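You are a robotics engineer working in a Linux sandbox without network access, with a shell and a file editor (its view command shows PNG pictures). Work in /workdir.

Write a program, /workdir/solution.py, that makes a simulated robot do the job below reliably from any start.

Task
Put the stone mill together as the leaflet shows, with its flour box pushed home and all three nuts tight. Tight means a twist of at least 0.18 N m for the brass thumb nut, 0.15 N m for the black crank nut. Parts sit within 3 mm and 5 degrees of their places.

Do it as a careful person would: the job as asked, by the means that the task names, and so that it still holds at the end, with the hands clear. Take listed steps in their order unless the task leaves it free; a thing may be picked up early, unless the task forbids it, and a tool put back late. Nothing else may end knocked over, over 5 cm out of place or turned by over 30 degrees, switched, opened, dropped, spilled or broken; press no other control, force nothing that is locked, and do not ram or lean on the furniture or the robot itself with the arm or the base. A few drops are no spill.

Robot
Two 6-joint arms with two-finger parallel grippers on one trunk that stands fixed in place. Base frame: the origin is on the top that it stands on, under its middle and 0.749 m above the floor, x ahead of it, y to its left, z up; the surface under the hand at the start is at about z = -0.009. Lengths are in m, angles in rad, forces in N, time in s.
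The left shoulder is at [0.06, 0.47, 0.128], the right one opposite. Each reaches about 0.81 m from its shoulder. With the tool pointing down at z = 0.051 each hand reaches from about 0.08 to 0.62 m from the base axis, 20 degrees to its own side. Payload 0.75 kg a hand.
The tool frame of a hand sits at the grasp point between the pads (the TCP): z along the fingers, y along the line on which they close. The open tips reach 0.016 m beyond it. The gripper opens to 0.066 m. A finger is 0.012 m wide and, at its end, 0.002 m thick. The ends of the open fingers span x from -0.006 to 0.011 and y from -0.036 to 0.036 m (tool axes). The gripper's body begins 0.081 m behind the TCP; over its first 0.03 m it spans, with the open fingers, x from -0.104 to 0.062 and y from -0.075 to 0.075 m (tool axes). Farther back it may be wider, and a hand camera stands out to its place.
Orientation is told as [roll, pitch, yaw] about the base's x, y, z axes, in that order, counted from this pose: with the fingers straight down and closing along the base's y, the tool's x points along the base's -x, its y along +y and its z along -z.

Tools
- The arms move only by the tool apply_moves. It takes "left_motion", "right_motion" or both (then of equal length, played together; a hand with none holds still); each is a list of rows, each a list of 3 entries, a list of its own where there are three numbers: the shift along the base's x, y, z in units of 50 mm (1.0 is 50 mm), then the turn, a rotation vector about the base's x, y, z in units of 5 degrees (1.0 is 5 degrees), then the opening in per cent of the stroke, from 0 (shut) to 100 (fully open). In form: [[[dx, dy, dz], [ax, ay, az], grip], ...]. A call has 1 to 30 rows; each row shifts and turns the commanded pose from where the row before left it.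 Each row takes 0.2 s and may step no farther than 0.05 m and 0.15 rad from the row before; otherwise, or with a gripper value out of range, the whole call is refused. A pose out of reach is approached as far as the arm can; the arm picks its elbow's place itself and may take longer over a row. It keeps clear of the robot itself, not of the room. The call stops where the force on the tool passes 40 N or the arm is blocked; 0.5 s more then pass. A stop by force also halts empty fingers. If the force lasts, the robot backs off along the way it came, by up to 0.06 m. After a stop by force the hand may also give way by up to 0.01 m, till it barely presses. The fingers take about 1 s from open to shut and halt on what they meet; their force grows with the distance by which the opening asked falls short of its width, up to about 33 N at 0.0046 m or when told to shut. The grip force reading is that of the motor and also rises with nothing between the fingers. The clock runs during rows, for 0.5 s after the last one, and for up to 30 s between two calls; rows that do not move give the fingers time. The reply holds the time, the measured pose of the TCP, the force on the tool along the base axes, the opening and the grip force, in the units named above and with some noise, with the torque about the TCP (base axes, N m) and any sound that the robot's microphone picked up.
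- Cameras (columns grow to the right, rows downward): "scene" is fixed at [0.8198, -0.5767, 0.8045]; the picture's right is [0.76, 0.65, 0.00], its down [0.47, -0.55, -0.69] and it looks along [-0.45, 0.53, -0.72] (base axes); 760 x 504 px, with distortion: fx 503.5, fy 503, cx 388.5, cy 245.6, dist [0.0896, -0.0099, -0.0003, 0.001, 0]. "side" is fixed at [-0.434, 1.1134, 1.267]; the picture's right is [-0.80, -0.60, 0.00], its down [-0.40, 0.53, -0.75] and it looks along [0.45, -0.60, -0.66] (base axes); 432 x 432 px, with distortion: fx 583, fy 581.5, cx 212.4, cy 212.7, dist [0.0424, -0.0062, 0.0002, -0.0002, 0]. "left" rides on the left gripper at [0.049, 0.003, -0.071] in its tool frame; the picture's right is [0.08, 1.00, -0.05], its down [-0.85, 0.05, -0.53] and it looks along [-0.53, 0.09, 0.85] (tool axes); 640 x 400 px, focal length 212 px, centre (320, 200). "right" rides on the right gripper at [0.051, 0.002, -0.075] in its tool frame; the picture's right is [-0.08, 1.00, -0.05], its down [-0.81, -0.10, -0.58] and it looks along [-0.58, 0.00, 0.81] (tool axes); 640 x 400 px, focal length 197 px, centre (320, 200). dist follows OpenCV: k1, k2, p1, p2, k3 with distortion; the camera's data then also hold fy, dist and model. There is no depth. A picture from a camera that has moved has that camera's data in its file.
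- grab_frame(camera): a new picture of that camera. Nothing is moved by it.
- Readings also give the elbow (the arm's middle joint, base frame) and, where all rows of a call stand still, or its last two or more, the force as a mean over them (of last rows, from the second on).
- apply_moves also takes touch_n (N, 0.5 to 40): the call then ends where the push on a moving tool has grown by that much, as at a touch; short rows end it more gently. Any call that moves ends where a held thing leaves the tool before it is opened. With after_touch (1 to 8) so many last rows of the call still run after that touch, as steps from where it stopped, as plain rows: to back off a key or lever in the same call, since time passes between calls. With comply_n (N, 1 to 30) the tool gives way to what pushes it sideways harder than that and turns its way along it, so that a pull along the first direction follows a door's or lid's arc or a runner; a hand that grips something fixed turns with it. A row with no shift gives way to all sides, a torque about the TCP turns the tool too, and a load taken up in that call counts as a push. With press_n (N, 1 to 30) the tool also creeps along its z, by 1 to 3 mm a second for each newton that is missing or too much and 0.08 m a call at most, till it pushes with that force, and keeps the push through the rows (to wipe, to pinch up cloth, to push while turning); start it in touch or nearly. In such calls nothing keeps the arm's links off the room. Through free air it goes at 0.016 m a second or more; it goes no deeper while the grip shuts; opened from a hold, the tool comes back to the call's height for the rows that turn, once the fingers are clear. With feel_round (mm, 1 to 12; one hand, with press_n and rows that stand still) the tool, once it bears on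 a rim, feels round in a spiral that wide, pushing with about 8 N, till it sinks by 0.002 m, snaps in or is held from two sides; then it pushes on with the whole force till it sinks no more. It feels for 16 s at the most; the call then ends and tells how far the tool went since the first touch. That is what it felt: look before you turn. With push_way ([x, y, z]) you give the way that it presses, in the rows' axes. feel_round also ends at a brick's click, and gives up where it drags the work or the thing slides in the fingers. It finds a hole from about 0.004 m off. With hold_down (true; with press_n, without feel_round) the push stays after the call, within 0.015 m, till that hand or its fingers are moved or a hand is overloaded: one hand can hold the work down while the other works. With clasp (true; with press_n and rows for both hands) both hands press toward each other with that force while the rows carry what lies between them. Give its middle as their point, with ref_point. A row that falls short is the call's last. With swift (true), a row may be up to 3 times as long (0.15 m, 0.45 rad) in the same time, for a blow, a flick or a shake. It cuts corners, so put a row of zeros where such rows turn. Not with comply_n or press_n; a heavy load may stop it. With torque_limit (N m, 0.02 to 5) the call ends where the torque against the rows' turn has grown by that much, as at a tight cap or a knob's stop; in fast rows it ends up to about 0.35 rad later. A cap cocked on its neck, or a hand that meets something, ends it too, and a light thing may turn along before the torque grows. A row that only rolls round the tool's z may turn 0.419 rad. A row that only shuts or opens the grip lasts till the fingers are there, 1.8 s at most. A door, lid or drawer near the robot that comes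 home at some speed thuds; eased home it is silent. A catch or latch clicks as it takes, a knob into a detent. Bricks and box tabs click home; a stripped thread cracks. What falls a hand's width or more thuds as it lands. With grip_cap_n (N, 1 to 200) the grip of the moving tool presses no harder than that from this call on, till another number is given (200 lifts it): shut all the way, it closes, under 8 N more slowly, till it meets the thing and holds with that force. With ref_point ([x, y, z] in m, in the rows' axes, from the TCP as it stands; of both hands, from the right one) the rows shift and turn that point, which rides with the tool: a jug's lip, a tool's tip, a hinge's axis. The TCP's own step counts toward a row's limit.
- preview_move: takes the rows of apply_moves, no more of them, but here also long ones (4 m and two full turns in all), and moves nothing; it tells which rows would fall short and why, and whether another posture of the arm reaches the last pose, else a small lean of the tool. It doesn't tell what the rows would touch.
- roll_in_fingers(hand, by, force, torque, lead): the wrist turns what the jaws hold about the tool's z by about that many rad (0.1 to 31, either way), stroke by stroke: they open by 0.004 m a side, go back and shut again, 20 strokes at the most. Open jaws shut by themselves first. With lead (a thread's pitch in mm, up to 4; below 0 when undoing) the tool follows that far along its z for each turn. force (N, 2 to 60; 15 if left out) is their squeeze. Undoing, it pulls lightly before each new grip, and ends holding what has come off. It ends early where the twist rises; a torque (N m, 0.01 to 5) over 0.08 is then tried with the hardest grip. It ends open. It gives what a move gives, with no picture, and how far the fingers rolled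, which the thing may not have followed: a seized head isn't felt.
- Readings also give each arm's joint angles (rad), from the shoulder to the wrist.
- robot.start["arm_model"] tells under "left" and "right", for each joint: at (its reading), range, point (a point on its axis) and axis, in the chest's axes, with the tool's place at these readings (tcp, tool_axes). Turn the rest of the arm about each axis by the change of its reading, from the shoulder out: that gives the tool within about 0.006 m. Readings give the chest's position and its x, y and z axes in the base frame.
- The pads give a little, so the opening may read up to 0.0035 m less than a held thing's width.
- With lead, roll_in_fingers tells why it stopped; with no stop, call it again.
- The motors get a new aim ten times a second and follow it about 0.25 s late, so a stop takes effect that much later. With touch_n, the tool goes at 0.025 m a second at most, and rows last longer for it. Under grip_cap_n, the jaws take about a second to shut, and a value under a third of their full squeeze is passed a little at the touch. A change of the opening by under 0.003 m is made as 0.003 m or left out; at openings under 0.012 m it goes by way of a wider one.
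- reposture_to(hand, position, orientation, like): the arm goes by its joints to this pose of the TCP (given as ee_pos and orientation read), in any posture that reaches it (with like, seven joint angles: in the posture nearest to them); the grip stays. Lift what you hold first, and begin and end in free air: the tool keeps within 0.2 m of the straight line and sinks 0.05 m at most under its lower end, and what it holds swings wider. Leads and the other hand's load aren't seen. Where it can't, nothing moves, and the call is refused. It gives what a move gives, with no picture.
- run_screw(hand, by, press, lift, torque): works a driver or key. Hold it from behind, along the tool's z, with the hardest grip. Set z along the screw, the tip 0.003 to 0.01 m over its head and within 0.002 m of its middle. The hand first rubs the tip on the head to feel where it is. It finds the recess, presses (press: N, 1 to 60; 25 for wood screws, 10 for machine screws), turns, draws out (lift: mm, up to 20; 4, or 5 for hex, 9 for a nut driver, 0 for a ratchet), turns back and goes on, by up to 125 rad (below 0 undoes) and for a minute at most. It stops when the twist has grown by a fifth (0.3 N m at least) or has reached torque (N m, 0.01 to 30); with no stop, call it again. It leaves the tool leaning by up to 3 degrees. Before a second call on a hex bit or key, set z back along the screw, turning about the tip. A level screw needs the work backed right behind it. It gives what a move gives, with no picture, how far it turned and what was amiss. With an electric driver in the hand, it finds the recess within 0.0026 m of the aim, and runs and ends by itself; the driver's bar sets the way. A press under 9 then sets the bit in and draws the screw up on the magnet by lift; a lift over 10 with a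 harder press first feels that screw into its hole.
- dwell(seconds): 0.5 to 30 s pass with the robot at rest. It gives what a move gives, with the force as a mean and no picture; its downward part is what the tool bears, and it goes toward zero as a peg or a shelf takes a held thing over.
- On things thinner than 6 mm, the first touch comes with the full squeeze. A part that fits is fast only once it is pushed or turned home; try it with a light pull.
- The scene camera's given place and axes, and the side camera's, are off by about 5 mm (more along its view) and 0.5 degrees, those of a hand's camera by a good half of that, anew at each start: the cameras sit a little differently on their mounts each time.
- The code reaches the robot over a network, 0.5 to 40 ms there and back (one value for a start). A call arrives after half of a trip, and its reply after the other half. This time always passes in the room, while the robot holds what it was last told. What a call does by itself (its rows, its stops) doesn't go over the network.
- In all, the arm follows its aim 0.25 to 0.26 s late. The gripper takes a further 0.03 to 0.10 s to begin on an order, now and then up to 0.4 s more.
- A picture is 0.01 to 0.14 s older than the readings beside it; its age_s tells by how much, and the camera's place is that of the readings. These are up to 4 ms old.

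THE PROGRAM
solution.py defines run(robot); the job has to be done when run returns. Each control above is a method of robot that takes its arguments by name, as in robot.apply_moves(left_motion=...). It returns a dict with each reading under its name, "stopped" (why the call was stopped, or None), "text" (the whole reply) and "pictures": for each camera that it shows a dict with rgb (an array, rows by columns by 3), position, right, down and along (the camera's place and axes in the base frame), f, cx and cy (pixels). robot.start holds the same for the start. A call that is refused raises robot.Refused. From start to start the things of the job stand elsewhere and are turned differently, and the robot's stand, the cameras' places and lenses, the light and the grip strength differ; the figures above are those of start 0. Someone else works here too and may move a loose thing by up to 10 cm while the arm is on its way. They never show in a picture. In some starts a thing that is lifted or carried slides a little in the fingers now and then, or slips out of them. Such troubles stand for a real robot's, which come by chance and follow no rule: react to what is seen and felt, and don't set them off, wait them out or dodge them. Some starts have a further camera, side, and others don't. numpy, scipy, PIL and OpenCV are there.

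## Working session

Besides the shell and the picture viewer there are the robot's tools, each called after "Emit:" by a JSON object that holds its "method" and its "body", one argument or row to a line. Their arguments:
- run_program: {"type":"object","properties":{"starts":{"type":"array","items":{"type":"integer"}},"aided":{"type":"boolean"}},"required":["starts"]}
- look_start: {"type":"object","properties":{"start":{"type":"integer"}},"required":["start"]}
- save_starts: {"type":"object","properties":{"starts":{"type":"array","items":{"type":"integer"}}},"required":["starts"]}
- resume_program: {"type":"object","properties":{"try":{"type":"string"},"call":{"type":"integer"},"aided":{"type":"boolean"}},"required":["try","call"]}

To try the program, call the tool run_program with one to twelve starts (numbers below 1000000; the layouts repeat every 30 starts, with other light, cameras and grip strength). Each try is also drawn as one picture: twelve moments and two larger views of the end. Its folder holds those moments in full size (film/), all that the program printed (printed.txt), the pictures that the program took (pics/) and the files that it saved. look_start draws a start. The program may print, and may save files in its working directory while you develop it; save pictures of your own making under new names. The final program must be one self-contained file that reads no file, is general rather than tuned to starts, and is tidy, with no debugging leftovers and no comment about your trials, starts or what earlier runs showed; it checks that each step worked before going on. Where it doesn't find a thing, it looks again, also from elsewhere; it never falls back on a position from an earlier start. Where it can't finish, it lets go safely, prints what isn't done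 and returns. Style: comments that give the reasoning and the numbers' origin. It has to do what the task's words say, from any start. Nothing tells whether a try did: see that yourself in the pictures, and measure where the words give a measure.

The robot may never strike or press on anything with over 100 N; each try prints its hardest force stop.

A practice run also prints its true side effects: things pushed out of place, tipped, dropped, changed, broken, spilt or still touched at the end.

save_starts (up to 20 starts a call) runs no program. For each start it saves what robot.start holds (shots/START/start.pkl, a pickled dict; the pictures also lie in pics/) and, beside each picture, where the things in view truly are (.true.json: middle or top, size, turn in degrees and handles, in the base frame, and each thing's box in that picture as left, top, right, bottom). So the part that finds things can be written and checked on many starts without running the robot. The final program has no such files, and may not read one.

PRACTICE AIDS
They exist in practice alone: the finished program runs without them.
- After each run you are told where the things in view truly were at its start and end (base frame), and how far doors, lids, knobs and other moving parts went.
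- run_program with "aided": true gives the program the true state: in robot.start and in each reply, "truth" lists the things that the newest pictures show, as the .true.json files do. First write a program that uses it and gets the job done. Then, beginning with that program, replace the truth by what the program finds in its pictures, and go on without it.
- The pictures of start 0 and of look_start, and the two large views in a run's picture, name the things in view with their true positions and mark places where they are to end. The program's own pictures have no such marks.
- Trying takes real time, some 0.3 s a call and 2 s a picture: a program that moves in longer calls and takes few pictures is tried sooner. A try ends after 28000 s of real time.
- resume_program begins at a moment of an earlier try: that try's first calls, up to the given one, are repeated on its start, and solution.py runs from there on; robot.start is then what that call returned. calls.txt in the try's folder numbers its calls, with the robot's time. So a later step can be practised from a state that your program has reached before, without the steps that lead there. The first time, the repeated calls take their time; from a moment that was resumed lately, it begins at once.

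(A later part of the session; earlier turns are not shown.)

```bash
cd /workdir && cat src/b_parts.py src/f_mill.py; cat dev/ed.py dev/build.sh
```

```text
# ======================================================================================
# The mill's parts and the leaflet's order
# ======================================================================================
# Sizes are in mm, measured by fitting these solids to close pictures. A mill is some percent
# larger or smaller as a whole; that scale is measured on its base.

# The room that the robot keeps free round its mast, which leans back, and round an arm's foot.
MAST = Shape([rod(52, -10, 45), rod(52, 45, 90, top=35),
              rod(35, 0, 530, frame=shift(z=60) @ turn(1, -19 * DEG)),
              Prism(oblong(-190, -50, -90, 90), 550, 760)], spacing=100)
ARM_FOOT = Shape([Prism(oblong(-180, 100, -100, 100), -10, 12), rod(110, 12, 80),
                  rod(110, 80, 130, top=60), rod(60, 130, 165)], spacing=100)
LEAFLET = Shape([Prism(oblong(-210, 210, -96, 96), 0, 265, top=oblong(-210, 210, 48, 96))],
                spacing=20)  # with its stand
SHEET_FRAME = shift(0, -95, 1.4) @ turn(0, 61.1 * DEG)
SHEET = Shape([Prism(oblong(-210, 210, 0, 300), -2, 0, frame=SHEET_FRAME)], spacing=4)


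def bore(radius, z0, z1, x=0.0, y=0.0, top=None):
    return rod(radius, z0 - 0.01, z1 + 0.01, x, y, top)


def pair(make, radius, z0, z1, y):
    return [make(radius, z0, z1, 0, -y), make(radius, z0, z1, 0, y)]


# The mill's frame: under the middle of the base, the studs along y, the box's opening at -x.
FRONT, DECK, STUD, STUD_TIP = -49.5, 65.5, 56.0, 171.5
BASE = Shape([Prism(oblong(-52.2, 57.1, -76.1, 76.1, 4.5), 49.7, DECK, sides=12),
              Prism(oblong(-55.2, 59.9, -100, 100, 8.3), 0, 7.5, sides=16),
              Prism(oblong(FRONT, 54.8, -73.9, 73.9), 7.5, 49.7),
              *pair(rod, 3.95, DECK, 169.5, STUD), *pair(rod, 3.1, 169.5, STUD_TIP, STUD),
              *pair(rod, 2.65, DECK, DECK + 7, 20.1)],
             [bore(10.3, DECK - 12, DECK), Prism(oblong(FRONT - 0.01, 46, -41.5, 41.5), 7.5, 49.7)],
             spacing=1.5)
BOX_LENGTH = 92  # behind its front; the box has about 2 mm of play sideways and in height
KNOB = shift(z=22) @ turn(1, -np.pi / 2)
SHAPES = {
    "box": Shape([Prism(oblong(0, BOX_LENGTH, -40, 40), 0, 38.5),
                  Prism(oblong(-8, 0, -47, 47), 0, 40),
                  rod(3, 8, 20, frame=KNOB), rod(8.7, 20, 30.3, frame=KNOB)],
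                 [Prism(oblong(4.2, 87.8, -35.8, 35.8), 4.8, 38.51)], spacing=1.5),
    "bush": Shape([rod(9.65, 0, 21.4), rod(9.65, 21.4, 24, top=9.15)],
                  [bore(5.3, 3, 22.4), bore(5.3, 22.4, 24, top=6.75)]),
    "bed": Shape([rod(29, 0, 16)], [bore(10.55, 0, 16), *pair(bore, 3.25, 0, 16, 20)]),
    "spindle": Shape([rod(4.9, 0, 22), Prism(square(5.2), 22, 43), rod(4.9, 43, 129),
                      Prism(square(3.35), 129, 141), rod(2.8, 141, 148.4)], spacing=0.7),
    "runner": Shape([rod(29, 0, 19)],
                    [Prism(square(5.6), -0.01, 19.01), *pair(bore, 3.65, 0, 19, 13.5)]),
    "casing": Shape([rod(39.8, 0, 44), Prism([(0, -STUD, 12), (0, STUD, 12)], 0, 44)],
                    [bore(33.1, 0, 44), *pair(bore, 4.65, 0, 44, STUD)]),
    "hopper": Shape([rod(37.2, 7.5, 43, top=42), rod(30.1, 0, 7.5)],
                    [bore(35.2, 21.3, 43, top=36.8), rod(16.9, 2.5, 21.3, top=35.2, sides=40),
                     rod(16.9, -0.01, 2.51, sides=40)]),
    "pillar": Shape([rod(9.7, 0, 44)], [bore(5.2, 0, 44)]),
    "bridge": Shape([Prism([(0, -STUD, 11.5), (0, 0, 13.6), (0, STUD, 11.5), (0, 0, 13.6)], 0, 10)],
                    [bore(5.8, 0, 10), *pair(bore, 4.9, 0, 10, STUD)]),
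    "thumb nut": Shape([rod(13, 3.5, 15.1, top=12.8), rod(8.7, 0, 3.5)], [bore(4.15, 0, 15.1)]),
    "crank": Shape([Prism([(0, 0, 12), (78, 0, 9)], 0, 12),
                    rod(5.85, 12, 31, 78, top=11.4, sides=24),
                    rod(11.4, 31, 46, 78, top=12), rod(12, 46, 52, 78, top=8)],
                   [Prism(square(3.7), -0.01, 12.01)]),
    "crank nut": Shape([rod(12.45, 3.5, 15.3), rod(12.45, 15.3, 18.5, top=10.9), rod(7.6, 0, 3.5)],
                       [bore(3.2, 0, 12)]),
    "block": Shape([Prism(square(30, 4), 0, 26, sides=12)], [bore(5.6, 4, 26)], spacing=1.5),
}
# How many equal looks a part has in a full turn; 24 stands for round.
LOOKS = {"box": 1, "crank": 1, "bed": 2, "casing": 2, "bridge": 2, "runner": 2, "spindle": 4,
         "block": 4, "bush": 24, "hopper": 24, "pillar": 24, "thumb nut": 24, "crank nut": 24}
# How a part stands out from the table: 1 black, 2 green, 3 speckled; the rest is 0, warm.
MATERIALS = {"pillar": 1, "crank nut": 1, "bridge": 2, "bed": 3, "runner": 3, "spindle": 3}
STONES = ("bed", "runner")
TURNING = ("spindle", "runner", "crank", "crank nut")  # these go round with the crank
# How else than upright a part can come to lie after a fall, where that makes a difference.
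SIDE, HEAD = turn(1, 90 * DEG), turn(1, 180 * DEG)
TOPPLED = {"bush": [SIDE, HEAD], "thumb nut": [SIDE, HEAD], "crank nut": [SIDE, HEAD],
           "pillar": [SIDE], "spindle": [SIDE, turn(1, 78 * DEG), turn(1, 102 * DEG)],
           "hopper": [turn(1, 82 * DEG), HEAD],
           "crank": [turn(0, 88 * DEG), turn(0, -88 * DEG)]}


def laid_down(name, scale, axes=np.eye(4)):
    """A part that is turned like axes and lies on z = 0 with its middle over the origin."""
    part = Body(name, SHAPES[name], axes, scale)
    lowest = part.to_world(part.shape.corners)[:, 2].min()
    return part.at(shift(*-part.middle[:2], -lowest) @ axes)


def ways_to_lie(name, scale):
    upright = [] if name == "spindle" else [np.eye(4)]  # it stands only in its block
    return [laid_down(name, scale, axes) for axes in upright + TOPPLED.get(name, [])]


class Hold:
    """A way to hold a part: the pads' middle, the width between them, the turns of all that
    about an upright axis (at 0 the fingers close along the part's y), the leans of the wall
    held, and what it costs where the part hangs less steadily from it."""

    def __init__(self, point, width, turns=range(0, 180, 15), slants=(0,), cost=0.0, axis=0.0):
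        self.point, self.width, self.turns, self.slants = point, width, turns, slants
        self.cost, self.axis = cost, axis


RELAY_ONLY = 6  # the cost of a hold that is good enough only for shifting a part on the table
BY_KNOB = [Hold((-25, 0, 22), 17.4, [0], range(-45, 46, 15))]
BY_HANDLE = [Hold((0, 0, 39), 23.5, [-15, 0, 15], axis=78)]
# The holds lie high on the parts, so that the fingers stay clear of what a part goes into.
HOLDS = {
    "box": [Hold((0, 1.9, 33), 12.2, [90]), Hold((0, -89.9, 32), 4.2, [90], cost=2),
            *(Hold((x, y, 32), 4.2, [0], cost=1) for x in (30, 50) for y in (-37.9, 37.9))],
    "bush": [Hold((0, 0, 19), 20), Hold((0, 0, 10), 20, cost=RELAY_ONLY)],
    "bed": [Hold((0, 0, 9), 58)],
    "spindle": [Hold((0, 0, 115), 9.8), *(Hold((0, 0, z), 9.8, cost=RELAY_ONLY) for z in (55, 85))],
    "runner": [Hold((0, 0, 11), 58)],
    "casing": [Hold((0, 36.45, 39), 6.7, [90, 270]), Hold((51, 0, 30), 24, [90, 270], cost=1),
               Hold((0, 36.45, 39), 6.7, [65, 115, 245, 295], cost=0.3)],
    "hopper": [Hold((0, 38.4, 33), 4.6, range(0, 360, 15), [-6]),
               Hold((0, 38.9, 39), 5, range(0, 360, 15), [-6], cost=0.5),
               Hold((0, 23.5, 1), 13.2, range(0, 360, 30), cost=RELAY_ONLY)],
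    "pillar": [Hold((0, 0, 35), 20)],
    "bridge": [Hold((0, 0, 7), 28, [90]), Hold((28, 0, 7), 25.8, [90, 270], cost=3)],
    "thumb nut": [Hold((0, 0, 10), 26)],
    "crank": [Hold((28, 0, 7.5), 22, [0]), Hold((0, 0, 39), 23.5, cost=RELAY_ONLY, axis=78)],
    "crank nut": [Hold((0, 0, 11), 25)],
}


class Seat:
    """A part's place in the mill's frame. Its gates are the heights at which its foot meets
    something that it has to slide over or into; those above the studs are on the spindle."""

    def __init__(self, name, place, gates, yaw=0.0):
        self.name, self.place, self.gates, self.yaw = name, place, gates, yaw
        self.screwed = name.endswith("nut")
        self.rest = gates[0] if self.screwed else place[2]  # where it comes to lie by itself


FOOT = 56.5  # of the spindle
SPINDLE_TIP = FOOT + 148.4
SEATS = [Seat("box", (FRONT, 0, 7.5), []),
         Seat("bush", (0, 0, DECK - 12), [DECK]),
         Seat("bed", (0, 0, DECK), [DECK + 12, DECK + 8]),
         Seat("spindle", (0, 0, FOOT), [DECK + 12]),
         Seat("runner", (0, 0, DECK + 16), [SPINDLE_TIP, FOOT + 141, FOOT + 129, FOOT + 43]),
         Seat("casing", (0, 0, DECK), [STUD_TIP, 158, DECK + 35]),
         Seat("hopper", (0, 0, DECK + 36.5), [DECK + 44]),
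         *(Seat("pillar", (0, y, DECK + 44), [STUD_TIP]) for y in (-STUD, STUD)),
         Seat("bridge", (0, 0, DECK + 88), [SPINDLE_TIP, FOOT + 141, FOOT + 129, STUD_TIP]),
         *(Seat("thumb nut", (0, y, DECK + 98), [STUD_TIP]) for y in (-STUD, STUD)),
         Seat("crank", (0, 0, FOOT + 129), [SPINDLE_TIP, FOOT + 141], -np.pi / 2),
         Seat("crank nut", (0, 0, FOOT + 141), [SPINDLE_TIP])]
BOX_SEAT, CRANK_SEAT = SEATS[0], SEATS[-2]
LANE = Shape([Prism(oblong(FRONT - 150, FRONT, -58, 58), 0, 60)], spacing=100)


# ======================================================================================
# Finding the mill's base, and calibrating both arms on it
# ======================================================================================

def table_grid(cell, height):
    """Points that cover everything within reach of the arms."""
    x, y = np.meshgrid(np.arange(-0.4, 0.85, cell), np.arange(-0.9, 0.9, cell), indexing="ij")
    return np.stack([x, y, np.full_like(x, height)], -1)


def peaks(scores, apart, least):
    """Indices of local maxima, highest first."""
    found = np.argwhere((scores == ndimage.maximum_filter(scores, apart)) & (scores > least))
    return sorted(map(tuple, found), key=lambda index: -scores[index])


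class Sighting:
    """A picture of the base with the arm's readings, and where the base seems to be in it."""

    def __init__(self, arm, view):
        self.arm, self.told, self.told_pose, self.view = arm, arm.told, arm.told_pose, view

    def measure(self, base, reach=0):
        tool = self.arm.corrected(self.told, self.told_pose, self.arm.errors)
        self.view.blockers[0].pose, self.view.pose = tool, tool @ self.arm.mount
        guess = sight_search(self.view, base, reach) if reach else base.pose
        fit = fit_pose([self.view], [base.at(guess)], [0.02] * 3 + [0.1] * 3,
                       spreads=(5, 3, 2, 1.3, 0.8))
        self.base, self.scale = fit.pose, base.scale
        self.good = fit.support > 0.46 and fit.count > 150
        # No set of offsets explains the arm to better than 0.3 mm and 2 mrad.
        spread = (np.linalg.inv(fit.information + np.eye(6))
                  + np.diag([0.0003] * 3 + [0.002] * 3) ** 2)
        self.weights = self.good * np.linalg.cholesky(np.linalg.inv(spread)).T


class MillFinder(Bench):
    """The base is screwed down and has long, clear edges, so it serves as the one reference
    for both arms and for every picture."""

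    def fixed_views(self):
        blockers = [body for arm in self.arms for body in arm.bodies()] + self.fixtures
        return [View(self.robot.grab_frame(camera=name)["pictures"][name], blockers=blockers)
                for name in ("scene", "side") if name in self.robot.start["pictures"]]

    def find_base(self, views):
        """Try the base's edges on each large patch that is warmer in colour than the table."""
        grid = table_grid(0.005, 0.055)  # at about the height of its deck
        fits = []
        for view in views:
            colour = view.sample(view.project(grid))
            shown = view.shows(grid.reshape(-1, 3)).reshape(grid.shape[:2])
            warmth = (colour[..., 0] - colour[..., 2]) / (colour.sum(2) + 30)
            ahead = shown & (norm(grid[..., :2] - [0.3, 0]) < 0.35)
            if not ahead.any():
                continue
            warm = np.float32(shown & (warmth > np.median(warmth[ahead]) + 0.03))
            patches = cv2.GaussianBlur(warm, (0, 0), 7) - cv2.GaussianBlur(warm, (0, 0), 25)
            for index in peaks(patches, 15, 0.12)[:6]:
                base = Body("base", BASE, shift(*grid[index][:2], self.table))
                poses = base.pose @ turn(2, np.arange(0, 360, 8) * DEG)
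                for _, pose in search([view], base, poses, 0.05, 0.005)[:3]:
                    fits += [(fit_pose([view], [Body("base", BASE, pose, scale)],
                                       [0.02, 0.02, 0.001, 0, 0, 0.2]), scale)
                             for scale in (0.94, 0.99, 1.04)]
        fits = [(fit, scale) for fit, scale in fits if fit.count > 120 and fit.support > 0.38]
        fits.sort(key=lambda found: -found[0].support)
        return [Body("base", BASE, fit.pose, scale) for k, (fit, scale) in enumerate(fits)
                if all(norm(fit.pose[:3, 3] - other.pose[:3, 3]) > 0.05 for other, _ in fits[:k])]

    def calibrate(self, base):
        """Look at the base in many postures. That gives the joints' offsets, the cameras'
        seats, and the base's pose and size. Gives the pictures; None if it isn't the base."""
        self.mill, self.scale = [base], base.scale
        sightings, seats = [], {arm: arm.mount for arm in self.arms}
        for arm in sorted(self.arms, key=lambda arm: norm(arm.shoulder - base.middle)):
            joints, distance = self.lookouts(arm, base.middle, (0.21, 0.26, 0.32),
                                             range(30, 90, 10), range(-180, 180, 30), 22)[:2]
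            # Each posture is as unlike the earlier ones as can be: that tells the offsets apart.
            novelty, mounts = np.minimum(1, 2 - np.abs(joints[:, 5])), []
            for count in range(10):
                self.go_to_best(arm, joints, 5 * distance - novelty)
                novelty = np.minimum(novelty if count else 9,
                                     norm((joints - arm.joints) * [1, 1, 1, 1, 1, 0.4]))
                sightings.append(Sighting(arm, self.look(arm)))
                sightings[-1].measure(base, 50 if count < 3 else 20)
                mounts.append(arm.find_mount(sightings[-1].view.picture))
                seats[arm] = max(mounts, key=lambda found: found[0])[1]
                self.adjust(sightings, seats)
                if sum(not sighting.good for sighting in sightings[-count - 1:]) > 4:
                    self.park(arm)
                    return None
            self.park(arm)
        views = [sighting.view for sighting in sightings]
        for last in (False, True):
            for sighting in sightings:
                sighting.measure(base)
            self.adjust(sightings, seats)
            placed = [view for view in views if self.anchor(view) is not None]
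            if not last:
                self.find_front(placed)
        return placed

    def adjust(self, sightings, seats):
        """Least squares over all sightings so far; seats are the cameras' by the fingertips."""
        base = self.base
        start, scale = base.pose, base.scale
        # Expected sizes: of the base's error so far; then of Arm.errors and the seat's error.
        of_arm = [0.05] * 6 + [0.005] * 2 + [0.008, 0.003, 0.0015, 0.007, 0.007]
        sizes = np.r_[[0.015] * 3, 0.05, 0.04, (of_arm + [0.001] * 3 + [0.007] * 3) * 2]

        def unpack(shares):
            values = shares * sizes
            arms = {arm: (part[:13], nudged(seats[arm], part[13:]))
                    for arm, part in zip(self.arms, np.split(values[5:], 2))}
            return nudged(start, np.r_[values[:3], 0, 0, values[3]]), scale + values[4], arms

        def misses(shares):
            pose, size, arms = unpack(shares)
            rows = [shares]
            for sighting in sightings:
                errors, mount = arms[sighting.arm]
                tool = sighting.arm.corrected(sighting.told, sighting.told_pose, errors)
                seen = inverse(tool @ mount) @ pose
                seen[:3, 3] *= sighting.scale / size
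                miss = sighting.weights @ step_between(sighting.view.pose @ seen, sighting.base)
                rows.append(miss / (1 + miss @ miss / 20) ** 0.35)  # a false fit counts little
            return np.concatenate(rows)

        result = least_squares(misses, np.zeros(len(sizes)), ftol=1e-4, max_nfev=40)
        base.pose, base.scale, arms = unpack(result.x)
        self.scale, self.table = base.scale, base.pose[2, 3]
        for arm in self.arms:
            arm.errors, arm.mount = arms[arm]

    def anchor(self, view, others=()):
        """Correct a picture's camera by the mill in it; gives that correction, or None."""
        firm = [body for body in self.mill if body.name not in TURNING]
        fit = fit_pose([view], firm, [0.003] * 3 + [0.008] * 3, spreads=(4, 2.5, 1.5, 0.8),
                       others=[*others, *(body for body in self.things() if body not in firm)])
        if fit.support < 0.3 or fit.count < 60:
            return None
        correction = self.base.pose @ inverse(fit.pose)
        view.pose = correction @ view.pose
        return correction

    def find_front(self, views):
        """But for the opening for the flour box, the base looks much the same from both sides."""
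        base, evidence = self.base, 0.0
        for view, side in itertools.product(views, (-1, 1)):
            points = base.to_world(np.transpose(combinations([side * FRONT], [-41, 41],
                                                             range(12, 46, 3))))
            points = points[view.shows(points, [base])]
            if len(points):
                weight = match_edges(view, points, np.tile(UP, (len(points), 1)), 1.0)[1]
                evidence += side * np.sum(weight - 0.25)
        if evidence < 0:
            base.pose = base.pose @ shift(2 * BASE.middle[0] * self.scale * MM) @ turn(2, np.pi)
def sub(f,a,b):
    f='/workdir/'+f;s=open(f).read(); assert s.count(a)==1,(f,a,s.count(a)); open(f,'w').write(s.replace(a,b))
def between(f,a,b,new):
    f='/workdir/'+f;s=open(f).read(); assert s.count(a)==1,(f,a,s.count(a)); i=s.index(a); j=s.index(b,i+1) if b else len(s); open(f,'w').write(s[:i]+new+s[j:])
#!/bin/bash
# build.sh [dev file]: without argument the final program
cd /workdir
if [ -z "$1" ]; then cat src/*.py > solution.py; else cat src/*.py dev/hooks.py "$@" > solution.py; fi
python -c "import solution"
```

```bash
cd /workdir && cat src/c_vision.py; cat dev/squarereplay.py dev/holdreplay.py; grep -h "left the tool" runs/03*/out.log | head -5
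```

```text
# ======================================================================================
# Pictures, and fitting a solid's edges to them
# ======================================================================================

def ramp(values, low, high):
    return np.clip((values - low) / (high - low), 0, 1)


def blur(image, spread):
    return cv2.GaussianBlur(np.float32(image), (0, 0), spread)


class View:
    """A picture with its camera; blockers are solids known to stand in the way."""

    def __init__(self, picture, pose=None, blockers=()):
        self.picture = picture
        axes = np.c_[picture["right"], picture["down"], picture["along"]]
        told = make_pose(Rotation.from_matrix(axes).as_matrix(), picture["position"])
        self.pose = told if pose is None else pose
        self.focal = np.array([picture["f"], picture.get("fy", picture["f"])])
        self.centre = np.array([picture["cx"], picture["cy"]]) - 0.5  # to array indices
        self.lens = picture.get("dist", (0, 0))[:2]
        self.size = np.array(picture["rgb"].shape[1::-1])
        self.blockers = list(blockers)

    @property
    def eye(self):
        return self.pose[:3, 3]

    @property
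    @functools.lru_cache(6)  # a few at a time: they are large
    def smooth(self):
        return blur(self.picture["rgb"], 0.6)

    def project(self, points):
        local = (points - self.eye) @ self.pose[:3, :3]
        flat = local[..., :2] / np.maximum(local[..., 2:], 1e-4)
        r2 = np.sum(flat ** 2, -1, keepdims=True).clip(0, 2)
        return flat * (1 + self.lens[0] * r2 + self.lens[1] * r2 ** 2) * self.focal + self.centre

    def rays(self, pixels):
        flat = bent = (pixels - self.centre) / self.focal
        for _ in range(4):
            r2 = np.sum(flat ** 2, -1, keepdims=True)
            flat = bent / (1 + self.lens[0] * r2 + self.lens[1] * r2 ** 2)
        return unit(np.concatenate([flat, np.ones_like(flat[..., :1])], -1)) @ self.pose[:3, :3].T

    def sample(self, pixels, image=None):
        pixels = np.asarray(pixels, np.float32)
        image = self.smooth if image is None else image
        grid = pixels.reshape(len(pixels), -1, 2)
        values = cv2.remap(image, grid, None, cv2.INTER_LINEAR, borderMode=cv2.BORDER_REPLICATE)
        return values.reshape(pixels.shape[:-1] + image.shape[2:])

    def shows(self, points, others=()):
        """Which points are in the picture, and hidden neither by blockers nor by others."""
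        pixels = self.project(points)
        shown = np.all((pixels > 3) & (pixels < self.size - 4), 1)
        for body in self.blockers + list(others):
            aside = norm(np.cross(unit(points - self.eye), body.middle - self.eye))
            near = shown & (aside < body.radius)
            if near.any():
                shown[near] = ~body.hides(self.eye, points[near])
        return shown

    def edges(self, body, others=(), gap=2.0):
        """Points and directions (base frame) of the body's visible edges, some pixels apart."""
        shape = body.shape
        sight = body.to_shape(self.eye) - shape.points
        rim = np.sum(shape.face_a * sight, 1) * np.sum(shape.face_b * sight, 1) < 0
        points = body.to_world(shape.points[shape.crease | rim])
        along = shape.tangents[shape.crease | rim] @ body.pose[:3, :3].T * body.scale * MM
        length = norm(self.project(points + along) - self.project(points)).clip(0, gap)
        keep = np.diff(np.floor(np.cumsum(length) / gap), prepend=0) > 0
        keep[keep] = self.shows(points[keep], [body, *others])
        return points[keep], unit(along[keep])

    def gradients(self):
        """The strength and the direction of the edge at each pixel, both from 0 to 255."""
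        gx, gy = (cv2.Sobel(self.smooth, cv2.CV_32F, i, 1 - i, scale=1 / 8) for i in (1, 0))
        xx, xy, yy, light = (cv2.transform(colours, np.ones((1, 3)))
                             for colours in (gx * gx, gx * gy, gy * gy, self.smooth))
        return (np.uint8(255 * edge_strength(np.sqrt(xx + yy), light / 3)),
                np.uint8(cv2.phase(xx - yy, 2 * xy) * 255 / (2 * np.pi)))

    @property
    @functools.lru_cache(8)
    def edge_maps(self):
        """How clear an edge of each of 12 directions lies within 2 px of each pixel."""
        strength, direction = self.gradients
        shares = np.cos(2 * np.pi * (np.arange(0.5, 256) / 255 - np.arange(12)[:, None] / 12))
        maps = (cv2.multiply(strength, cv2.LUT(direction, share), scale=1 / 255)
                for share in np.uint8(255 * shares.clip(0) ** 4))
        return np.array([cv2.blur(cv2.dilate(edges, None), (3, 3)) for edges in maps])

    def edge_cells(self, points, along):
        """The nearest pixel and the direction's number for points on edges."""
        pixels = self.project(points)
        du, dv = np.moveaxis(self.project(points + 1e-4 * along) - pixels, -1, 0)
        bins = np.round(np.arctan2(du, -dv) * 12 / np.pi).astype(int) % 12
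        return np.round(pixels).astype(int), bins

    def move_scores(self, points, along, moves):
        """The mean edge map under the points, for each of many small moves of them."""
        pixels, bins = self.edge_cells(apply(moves, points), along @ inverse(moves)[:, :3, :3])
        u, v = np.moveaxis(pixels.clip(0, self.size - 1), -1, 0)
        return self.edge_maps[bins, v, u].sum(-1) / (255 * max(len(points), 1))

    def shift_scores(self, points, along, reach):
        """The mean edge map under the points, for every shift of the picture up to reach."""
        pixels, bins = self.edge_cells(points, along)
        scores = np.zeros((2 * reach + 1,) * 2, np.float32)
        for (u, v), k in zip(pixels - reach, bins):
            patch = self.edge_maps[k][max(v, 0):v + 2 * reach + 1, max(u, 0):u + 2 * reach + 1]
            scores[max(-v, 0):, max(-u, 0):][:patch.shape[0], :patch.shape[1]] += patch
        return scores / (255 * max(len(points), 1))

    def contrast(self, points, along, reach):
        """The change of colour across edges, every half pixel out to reach on both sides."""
        pixels = self.project(points)
        lengthwise = unit(self.project(points + 1e-4 * along) - pixels)
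        across = lengthwise[:, ::-1] * [1, -1]
        offsets = np.arange(-2 * reach - 2, 2 * reach + 3) / 2
        line = pixels[:, None] + offsets[:, None] * across[:, None]
        colour = sum(self.sample(line + k * lengthwise[:, None]) for k in (-1, 0, 1)) / 3
        change = norm(colour[:, 2:] - colour[:, :-2])
        return offsets[1:-1], across, change, colour[:, 1:-1].mean(2)


def edge_strength(change, brightness):
    """0 to 1; a step of about 5 % of the local brightness a pixel counts half."""
    return change ** 2 / (change ** 2 + (3 + 0.06 * brightness) ** 2)


def match_edges(view, points, along, spread):
    """For each edge point: pixels to the likeliest edge in the picture, its weight, and how
    that distance changes as the point moves."""
    offsets, across, change, brightness = view.contrast(points, along, int(2.5 * spread) + 4)
    before, here, after = change[:, 6:-8], change[:, 7:-7], change[:, 8:-6]
    # Sharpened pictures ring beside a strong edge; such side peaks aren't edges.
    strongest = ndimage.maximum_filter1d(change, 9, axis=1)[:, 7:-7]
    peak = (here >= before) & (here > after) & (here > 0.45 * strongest)
    place = offsets[7:-7] + 0.25 * (before - after) / np.minimum(before + after - 2 * here, -1e-6)
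    # A true edge has a calm side; a stone's speckles have none.
    unrest = ndimage.uniform_filter1d(change, 7, axis=1)
    clear = (here - 1.2 * np.minimum(unrest[:, :-14], unrest[:, 14:])).clip(0)
    weight = peak * edge_strength(clear, brightness[:, 7:-7]) * np.exp(-0.5 * (place / spread) ** 2)
    best = np.arange(len(points)), weight.argmax(1)
    pixels = view.project(points)
    slope = np.stack([np.sum((view.project(points + 1e-5 * axis) - pixels) * across, 1) / 1e-5
                      for axis in np.eye(3)], 1)
    return np.where(weight[best] > 0, place[best], 0), weight[best], slope


class Fit:
    """A fitted pose, the share of the edges that the pictures bear out (its support), and the
    pictures' information (inverse covariance) on a step of that pose.

    A thing that is there has a support of 0.4 to 0.9, as the light goes; wood grain and clutter
    alone give up to about 0.35. Limits on support lie near that gap: above it where a thing is
    searched for, below it where it is merely checked to be still there."""

    def __init__(self, pose, support=0.0, count=0, information=np.zeros((6, 6))):
        self.pose, self.support, self.count, self.information = pose, support, count, information


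def fit_pose(views, bodies, leeway, others=(), spreads=(3, 2, 1.3, 0.8), prior=None, pivot=None):
    """Move bodies (as one) till their edges lie on the pictures'. leeway is the standard
    deviation of three shifts, and of three turns about the pivot, from the first one's prior.
    spreads tell how many pixels off an edge is looked for, round by round."""
    start = pose = bodies[0].pose
    prior = start if prior is None else prior
    freedoms = np.eye(6)
    if pivot is not None:
        freedoms[:3, 3:] = np.cross(prior[:3, 3] - pivot, np.eye(3)).T
    stiffness = freedoms.T @ np.diag(1 / np.maximum(leeway, 1e-6) ** 2) @ freedoms
    for k, spread in enumerate(spreads):
        if k in (0, len(spreads) - 2):  # what is visible changes little on the way
            moved = [body.at(pose @ inverse(start) @ body.pose) for body in bodies]
            seen = []
            for view in views:
                found = [view.edges(body, [*others, *(b for b in moved if b is not body)])
                         for body in moved]
                points, along = (np.vstack(part) for part in zip(*found))
                if len(points):
                    seen.append((view, apply(inverse(pose), points), along @ pose[:3, :3]))
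            if sum(len(points) for _, points, _ in seen) < 6:
                return Fit(start)
        for _ in range(3):
            rows = []
            for view, points, along in seen:
                arm = points @ pose[:3, :3].T
                miss, weight, slope = match_edges(view, arm + pose[:3, 3],
                                                  along @ pose[:3, :3].T, spread)
                rows.append(np.c_[miss, weight, slope, np.cross(arm, slope)])
            rows = np.vstack(rows)
            # Neighbouring points err together, so each counts as being good to 1.5 px only.
            weighted = rows[:, 2:] * rows[:, 1:2] / max(spread, 1.5) ** 2
            information = weighted.T @ rows[:, 2:]
            pull = weighted.T @ rows[:, 0] + stiffness @ step_between(pose, prior)
            pose = nudged(pose, np.linalg.solve(information + stiffness, pull))
    return Fit(pose, rows[:, 1].mean(), len(rows), information)


def search(views, body, poses, reach, slop=0.0, others=()):
    """Slide the body from each pose over the table by up to reach. Gives (score, pose) for the
    best place of each, best first. Each picture may be off by slop, in m at the body."""
    steps = np.linspace(-reach, reach, 2 * int(reach / 0.001) + 1)
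    moves = np.transpose(combinations(steps, steps, [0]))
    results = []
    for pose in poses:
        total, weights = np.zeros(len(moves)), 2.0  # a few points alone must not win
        for view in views:
            points, along = view.edges(body.at(pose), others, gap=3.5)
            if len(points) > 5:
                middle = points.mean(0)
                pixels = np.round(view.project(middle + moves) - view.project(middle)).astype(int)
                play = int(slop * view.focal[0] / norm(middle - view.eye))
                span = min(np.abs(pixels).max() + play, 90)
                scores = view.shift_scores(points, along, span)
                scores = ndimage.maximum_filter(scores, 2 * play + 1)
                column, row = (pixels + span).clip(0, 2 * span).T
                total += np.sqrt(len(points)) * scores[row, column]
                weights += np.sqrt(len(points))
        results.append((total.max() / weights, shift(*moves[total.argmax()]) @ pose))
    return sorted(results, key=lambda result: -result[0])


def sight_search(view, body, reach):
    """The body's pose that suits a picture whose camera may be turned by some degrees."""
    def swung(pose, step):
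        return nudged(shift(*view.eye), step) @ shift(*-view.eye) @ pose

    best, sight = (0.0, body.pose), body.middle - view.eye
    for roll, zoom in itertools.product(np.arange(-6, 7, 2) * DEG, (-0.06, -0.02, 0.02, 0.06)):
        pose = swung(body.pose, np.r_[zoom * sight, roll * unit(sight)])
        for span in (reach, 8):
            points, along = view.edges(body.at(pose), gap=5)
            if len(points) < 20:
                break
            _, score, _, peak = cv2.minMaxLoc(view.shift_scores(points, along, span))
            seen = view.rays(view.project(points.mean(0)) + peak - span)
            pose = swung(pose, np.r_[0, 0, 0, np.cross(unit(points.mean(0) - view.eye), seen)])
        else:
            best = max(best, (score, pose), key=lambda result: result[0])
    return best[1]
from lib import *
import re
w=lambda a:(a+45)%90-45
TIP=Shape([rod(4.9,122,129),Prism(square(3.35), 129, 141), rod(2.8, 141, 148.4)],spacing=0.5)
ims=[]
for f in sorted(glob.glob('runs/03[2-3]*/out.log')):
    r=f[:-8];step=None;V=None
    for l in open(f):
        m=re.search(r'===== (.*)',l)
        if m: step=m[1]
        m=re.search(r'\[(\d+) .*SPINDLE \[(.*?)\] \[\(\[.*?\], (-?\d+), (\d+)',l)
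        if m and step=='crank':
            V=V or pickle.load(open(r+'/log.pkl','rb'))[0];n=int(m[1])
            vs=[v for v in V if v['n']<=n][-2:];nx=[v for v in V if v['n']>n][0]
            J=Job.__new__(Job);J.mill=[body(b) for b in nx['mill']];J.loose=[];J.fixtures=[];J.seated={};J.scale=nx['scale']
            W=[logged_view(r,v) for v in vs]
            for x in W: J.anchor(x)
            sp=J.named('spindle');oth=J.others(sp);h0=heading(inverse(J.mill[0].pose)@sp.pose)/DEG
            out=[]
            for sh,lee in((SHAPES['spindle'],[.0002,.0002,.001,.03,.03,.1]),(SHAPES['spindle'],[.0002,.0002,.001,.005,.005,.1]),(TIP,[.0002,.0002,.001,.005,.005,.1])):
                F=[fit_pose(W,[Body('t',sh,J.in_mill((0,0,FOOT),y*DEG),sp.scale)],lee,oth,(6,4,2.5,1.5,.8) if lee[3]>.01 else (2.5,1.5,1,.8)) for y in (7,-8,22,-23,37,52)]
                f=max(F,key=lambda f:f.support);h=lambda f:w(heading(inverse(J.base.pose)@f.pose)/DEG)
                far=max([g.support for g in F if abs(w(h(g)-int(m[3])))>12]+[0])
                out.append('err %3.0f mg %.2f tip %s'%(w(h(f)-int(m[3])),f.support-far,J.base.to_shape(sp.at(f.pose).to_world([0,0,141]))[:2].round(1)))
            print(r[5:],'true %3d old %3.0f |'%(w(int(m[3])),w(h0-int(m[3]))),' | '.join(out))
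            if r[-3:] in('327','325','329'):
                for x in W:
                    c=x.project(sp.to_world([0,0,135])).astype(int);ims.append(overlay(x,[],crop=(c[0]-30,c[1]-30,c[0]+30,c[1]+30),size=300))
mont(ims,'view/a.png',6)
from lib import *
class A: pass
ims=[]
for spec in sys.argv[1:]:
    r,ns=spec.split(':');r='runs/'+r;V,_=pickle.load(open(r+'/log.pkl','rb'));J=Job.__new__(Job);a=A();a.held=None
    for v in V:
        if str(v['n']) not in ns.split(','): continue
        a.held=a.held or body(v['held'][v['side']]);a.mount=v['mount'];J.mill=[body(b) for b in v['mill']];W=logged_view(r,v);P0=a.held.pose
        t=time.time();f=J.check_hold(a,W);P=v['tool']@a.held.pose
        print(v['n'],'%.2f %d'%(f.support,f.count),(step_between(P0,a.held.pose)*([1000]*3+[1/DEG]*3)).round(1),'lean %.0f'%(lean(P)/DEG),[t['tilt'] for t in v['truth'] if TN.get(t['name'])==a.held.name],'%.1fs'%(time.time()-t))
        ims.append(overlay(W,[a.held.at(P)],crop='auto',size=400,pad=25))
mont(ims,'view/a.png',4)
[911 1746s]    STOP apply_moves stopped in row 5 (right hand): the held thing left the tool; the commanded pose is now the measured one
[207 553s]    STOP apply_moves stopped in row 1 (right hand): the held thing left the tool; the commanded pose is now the measured one
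[505 1075s]    STOP apply_moves stopped in row 10 (left hand): the held thing left the tool; the commanded pose is now the measured one
[321 680s]    STOP apply_moves stopped in row 4 (left hand): the held thing left the tool; the commanded pose is now the measured one
[1101 2176s]    STOP apply_moves stopped in row 6 (right hand): the held thing left the tool; the commanded pose is now the measured one
```

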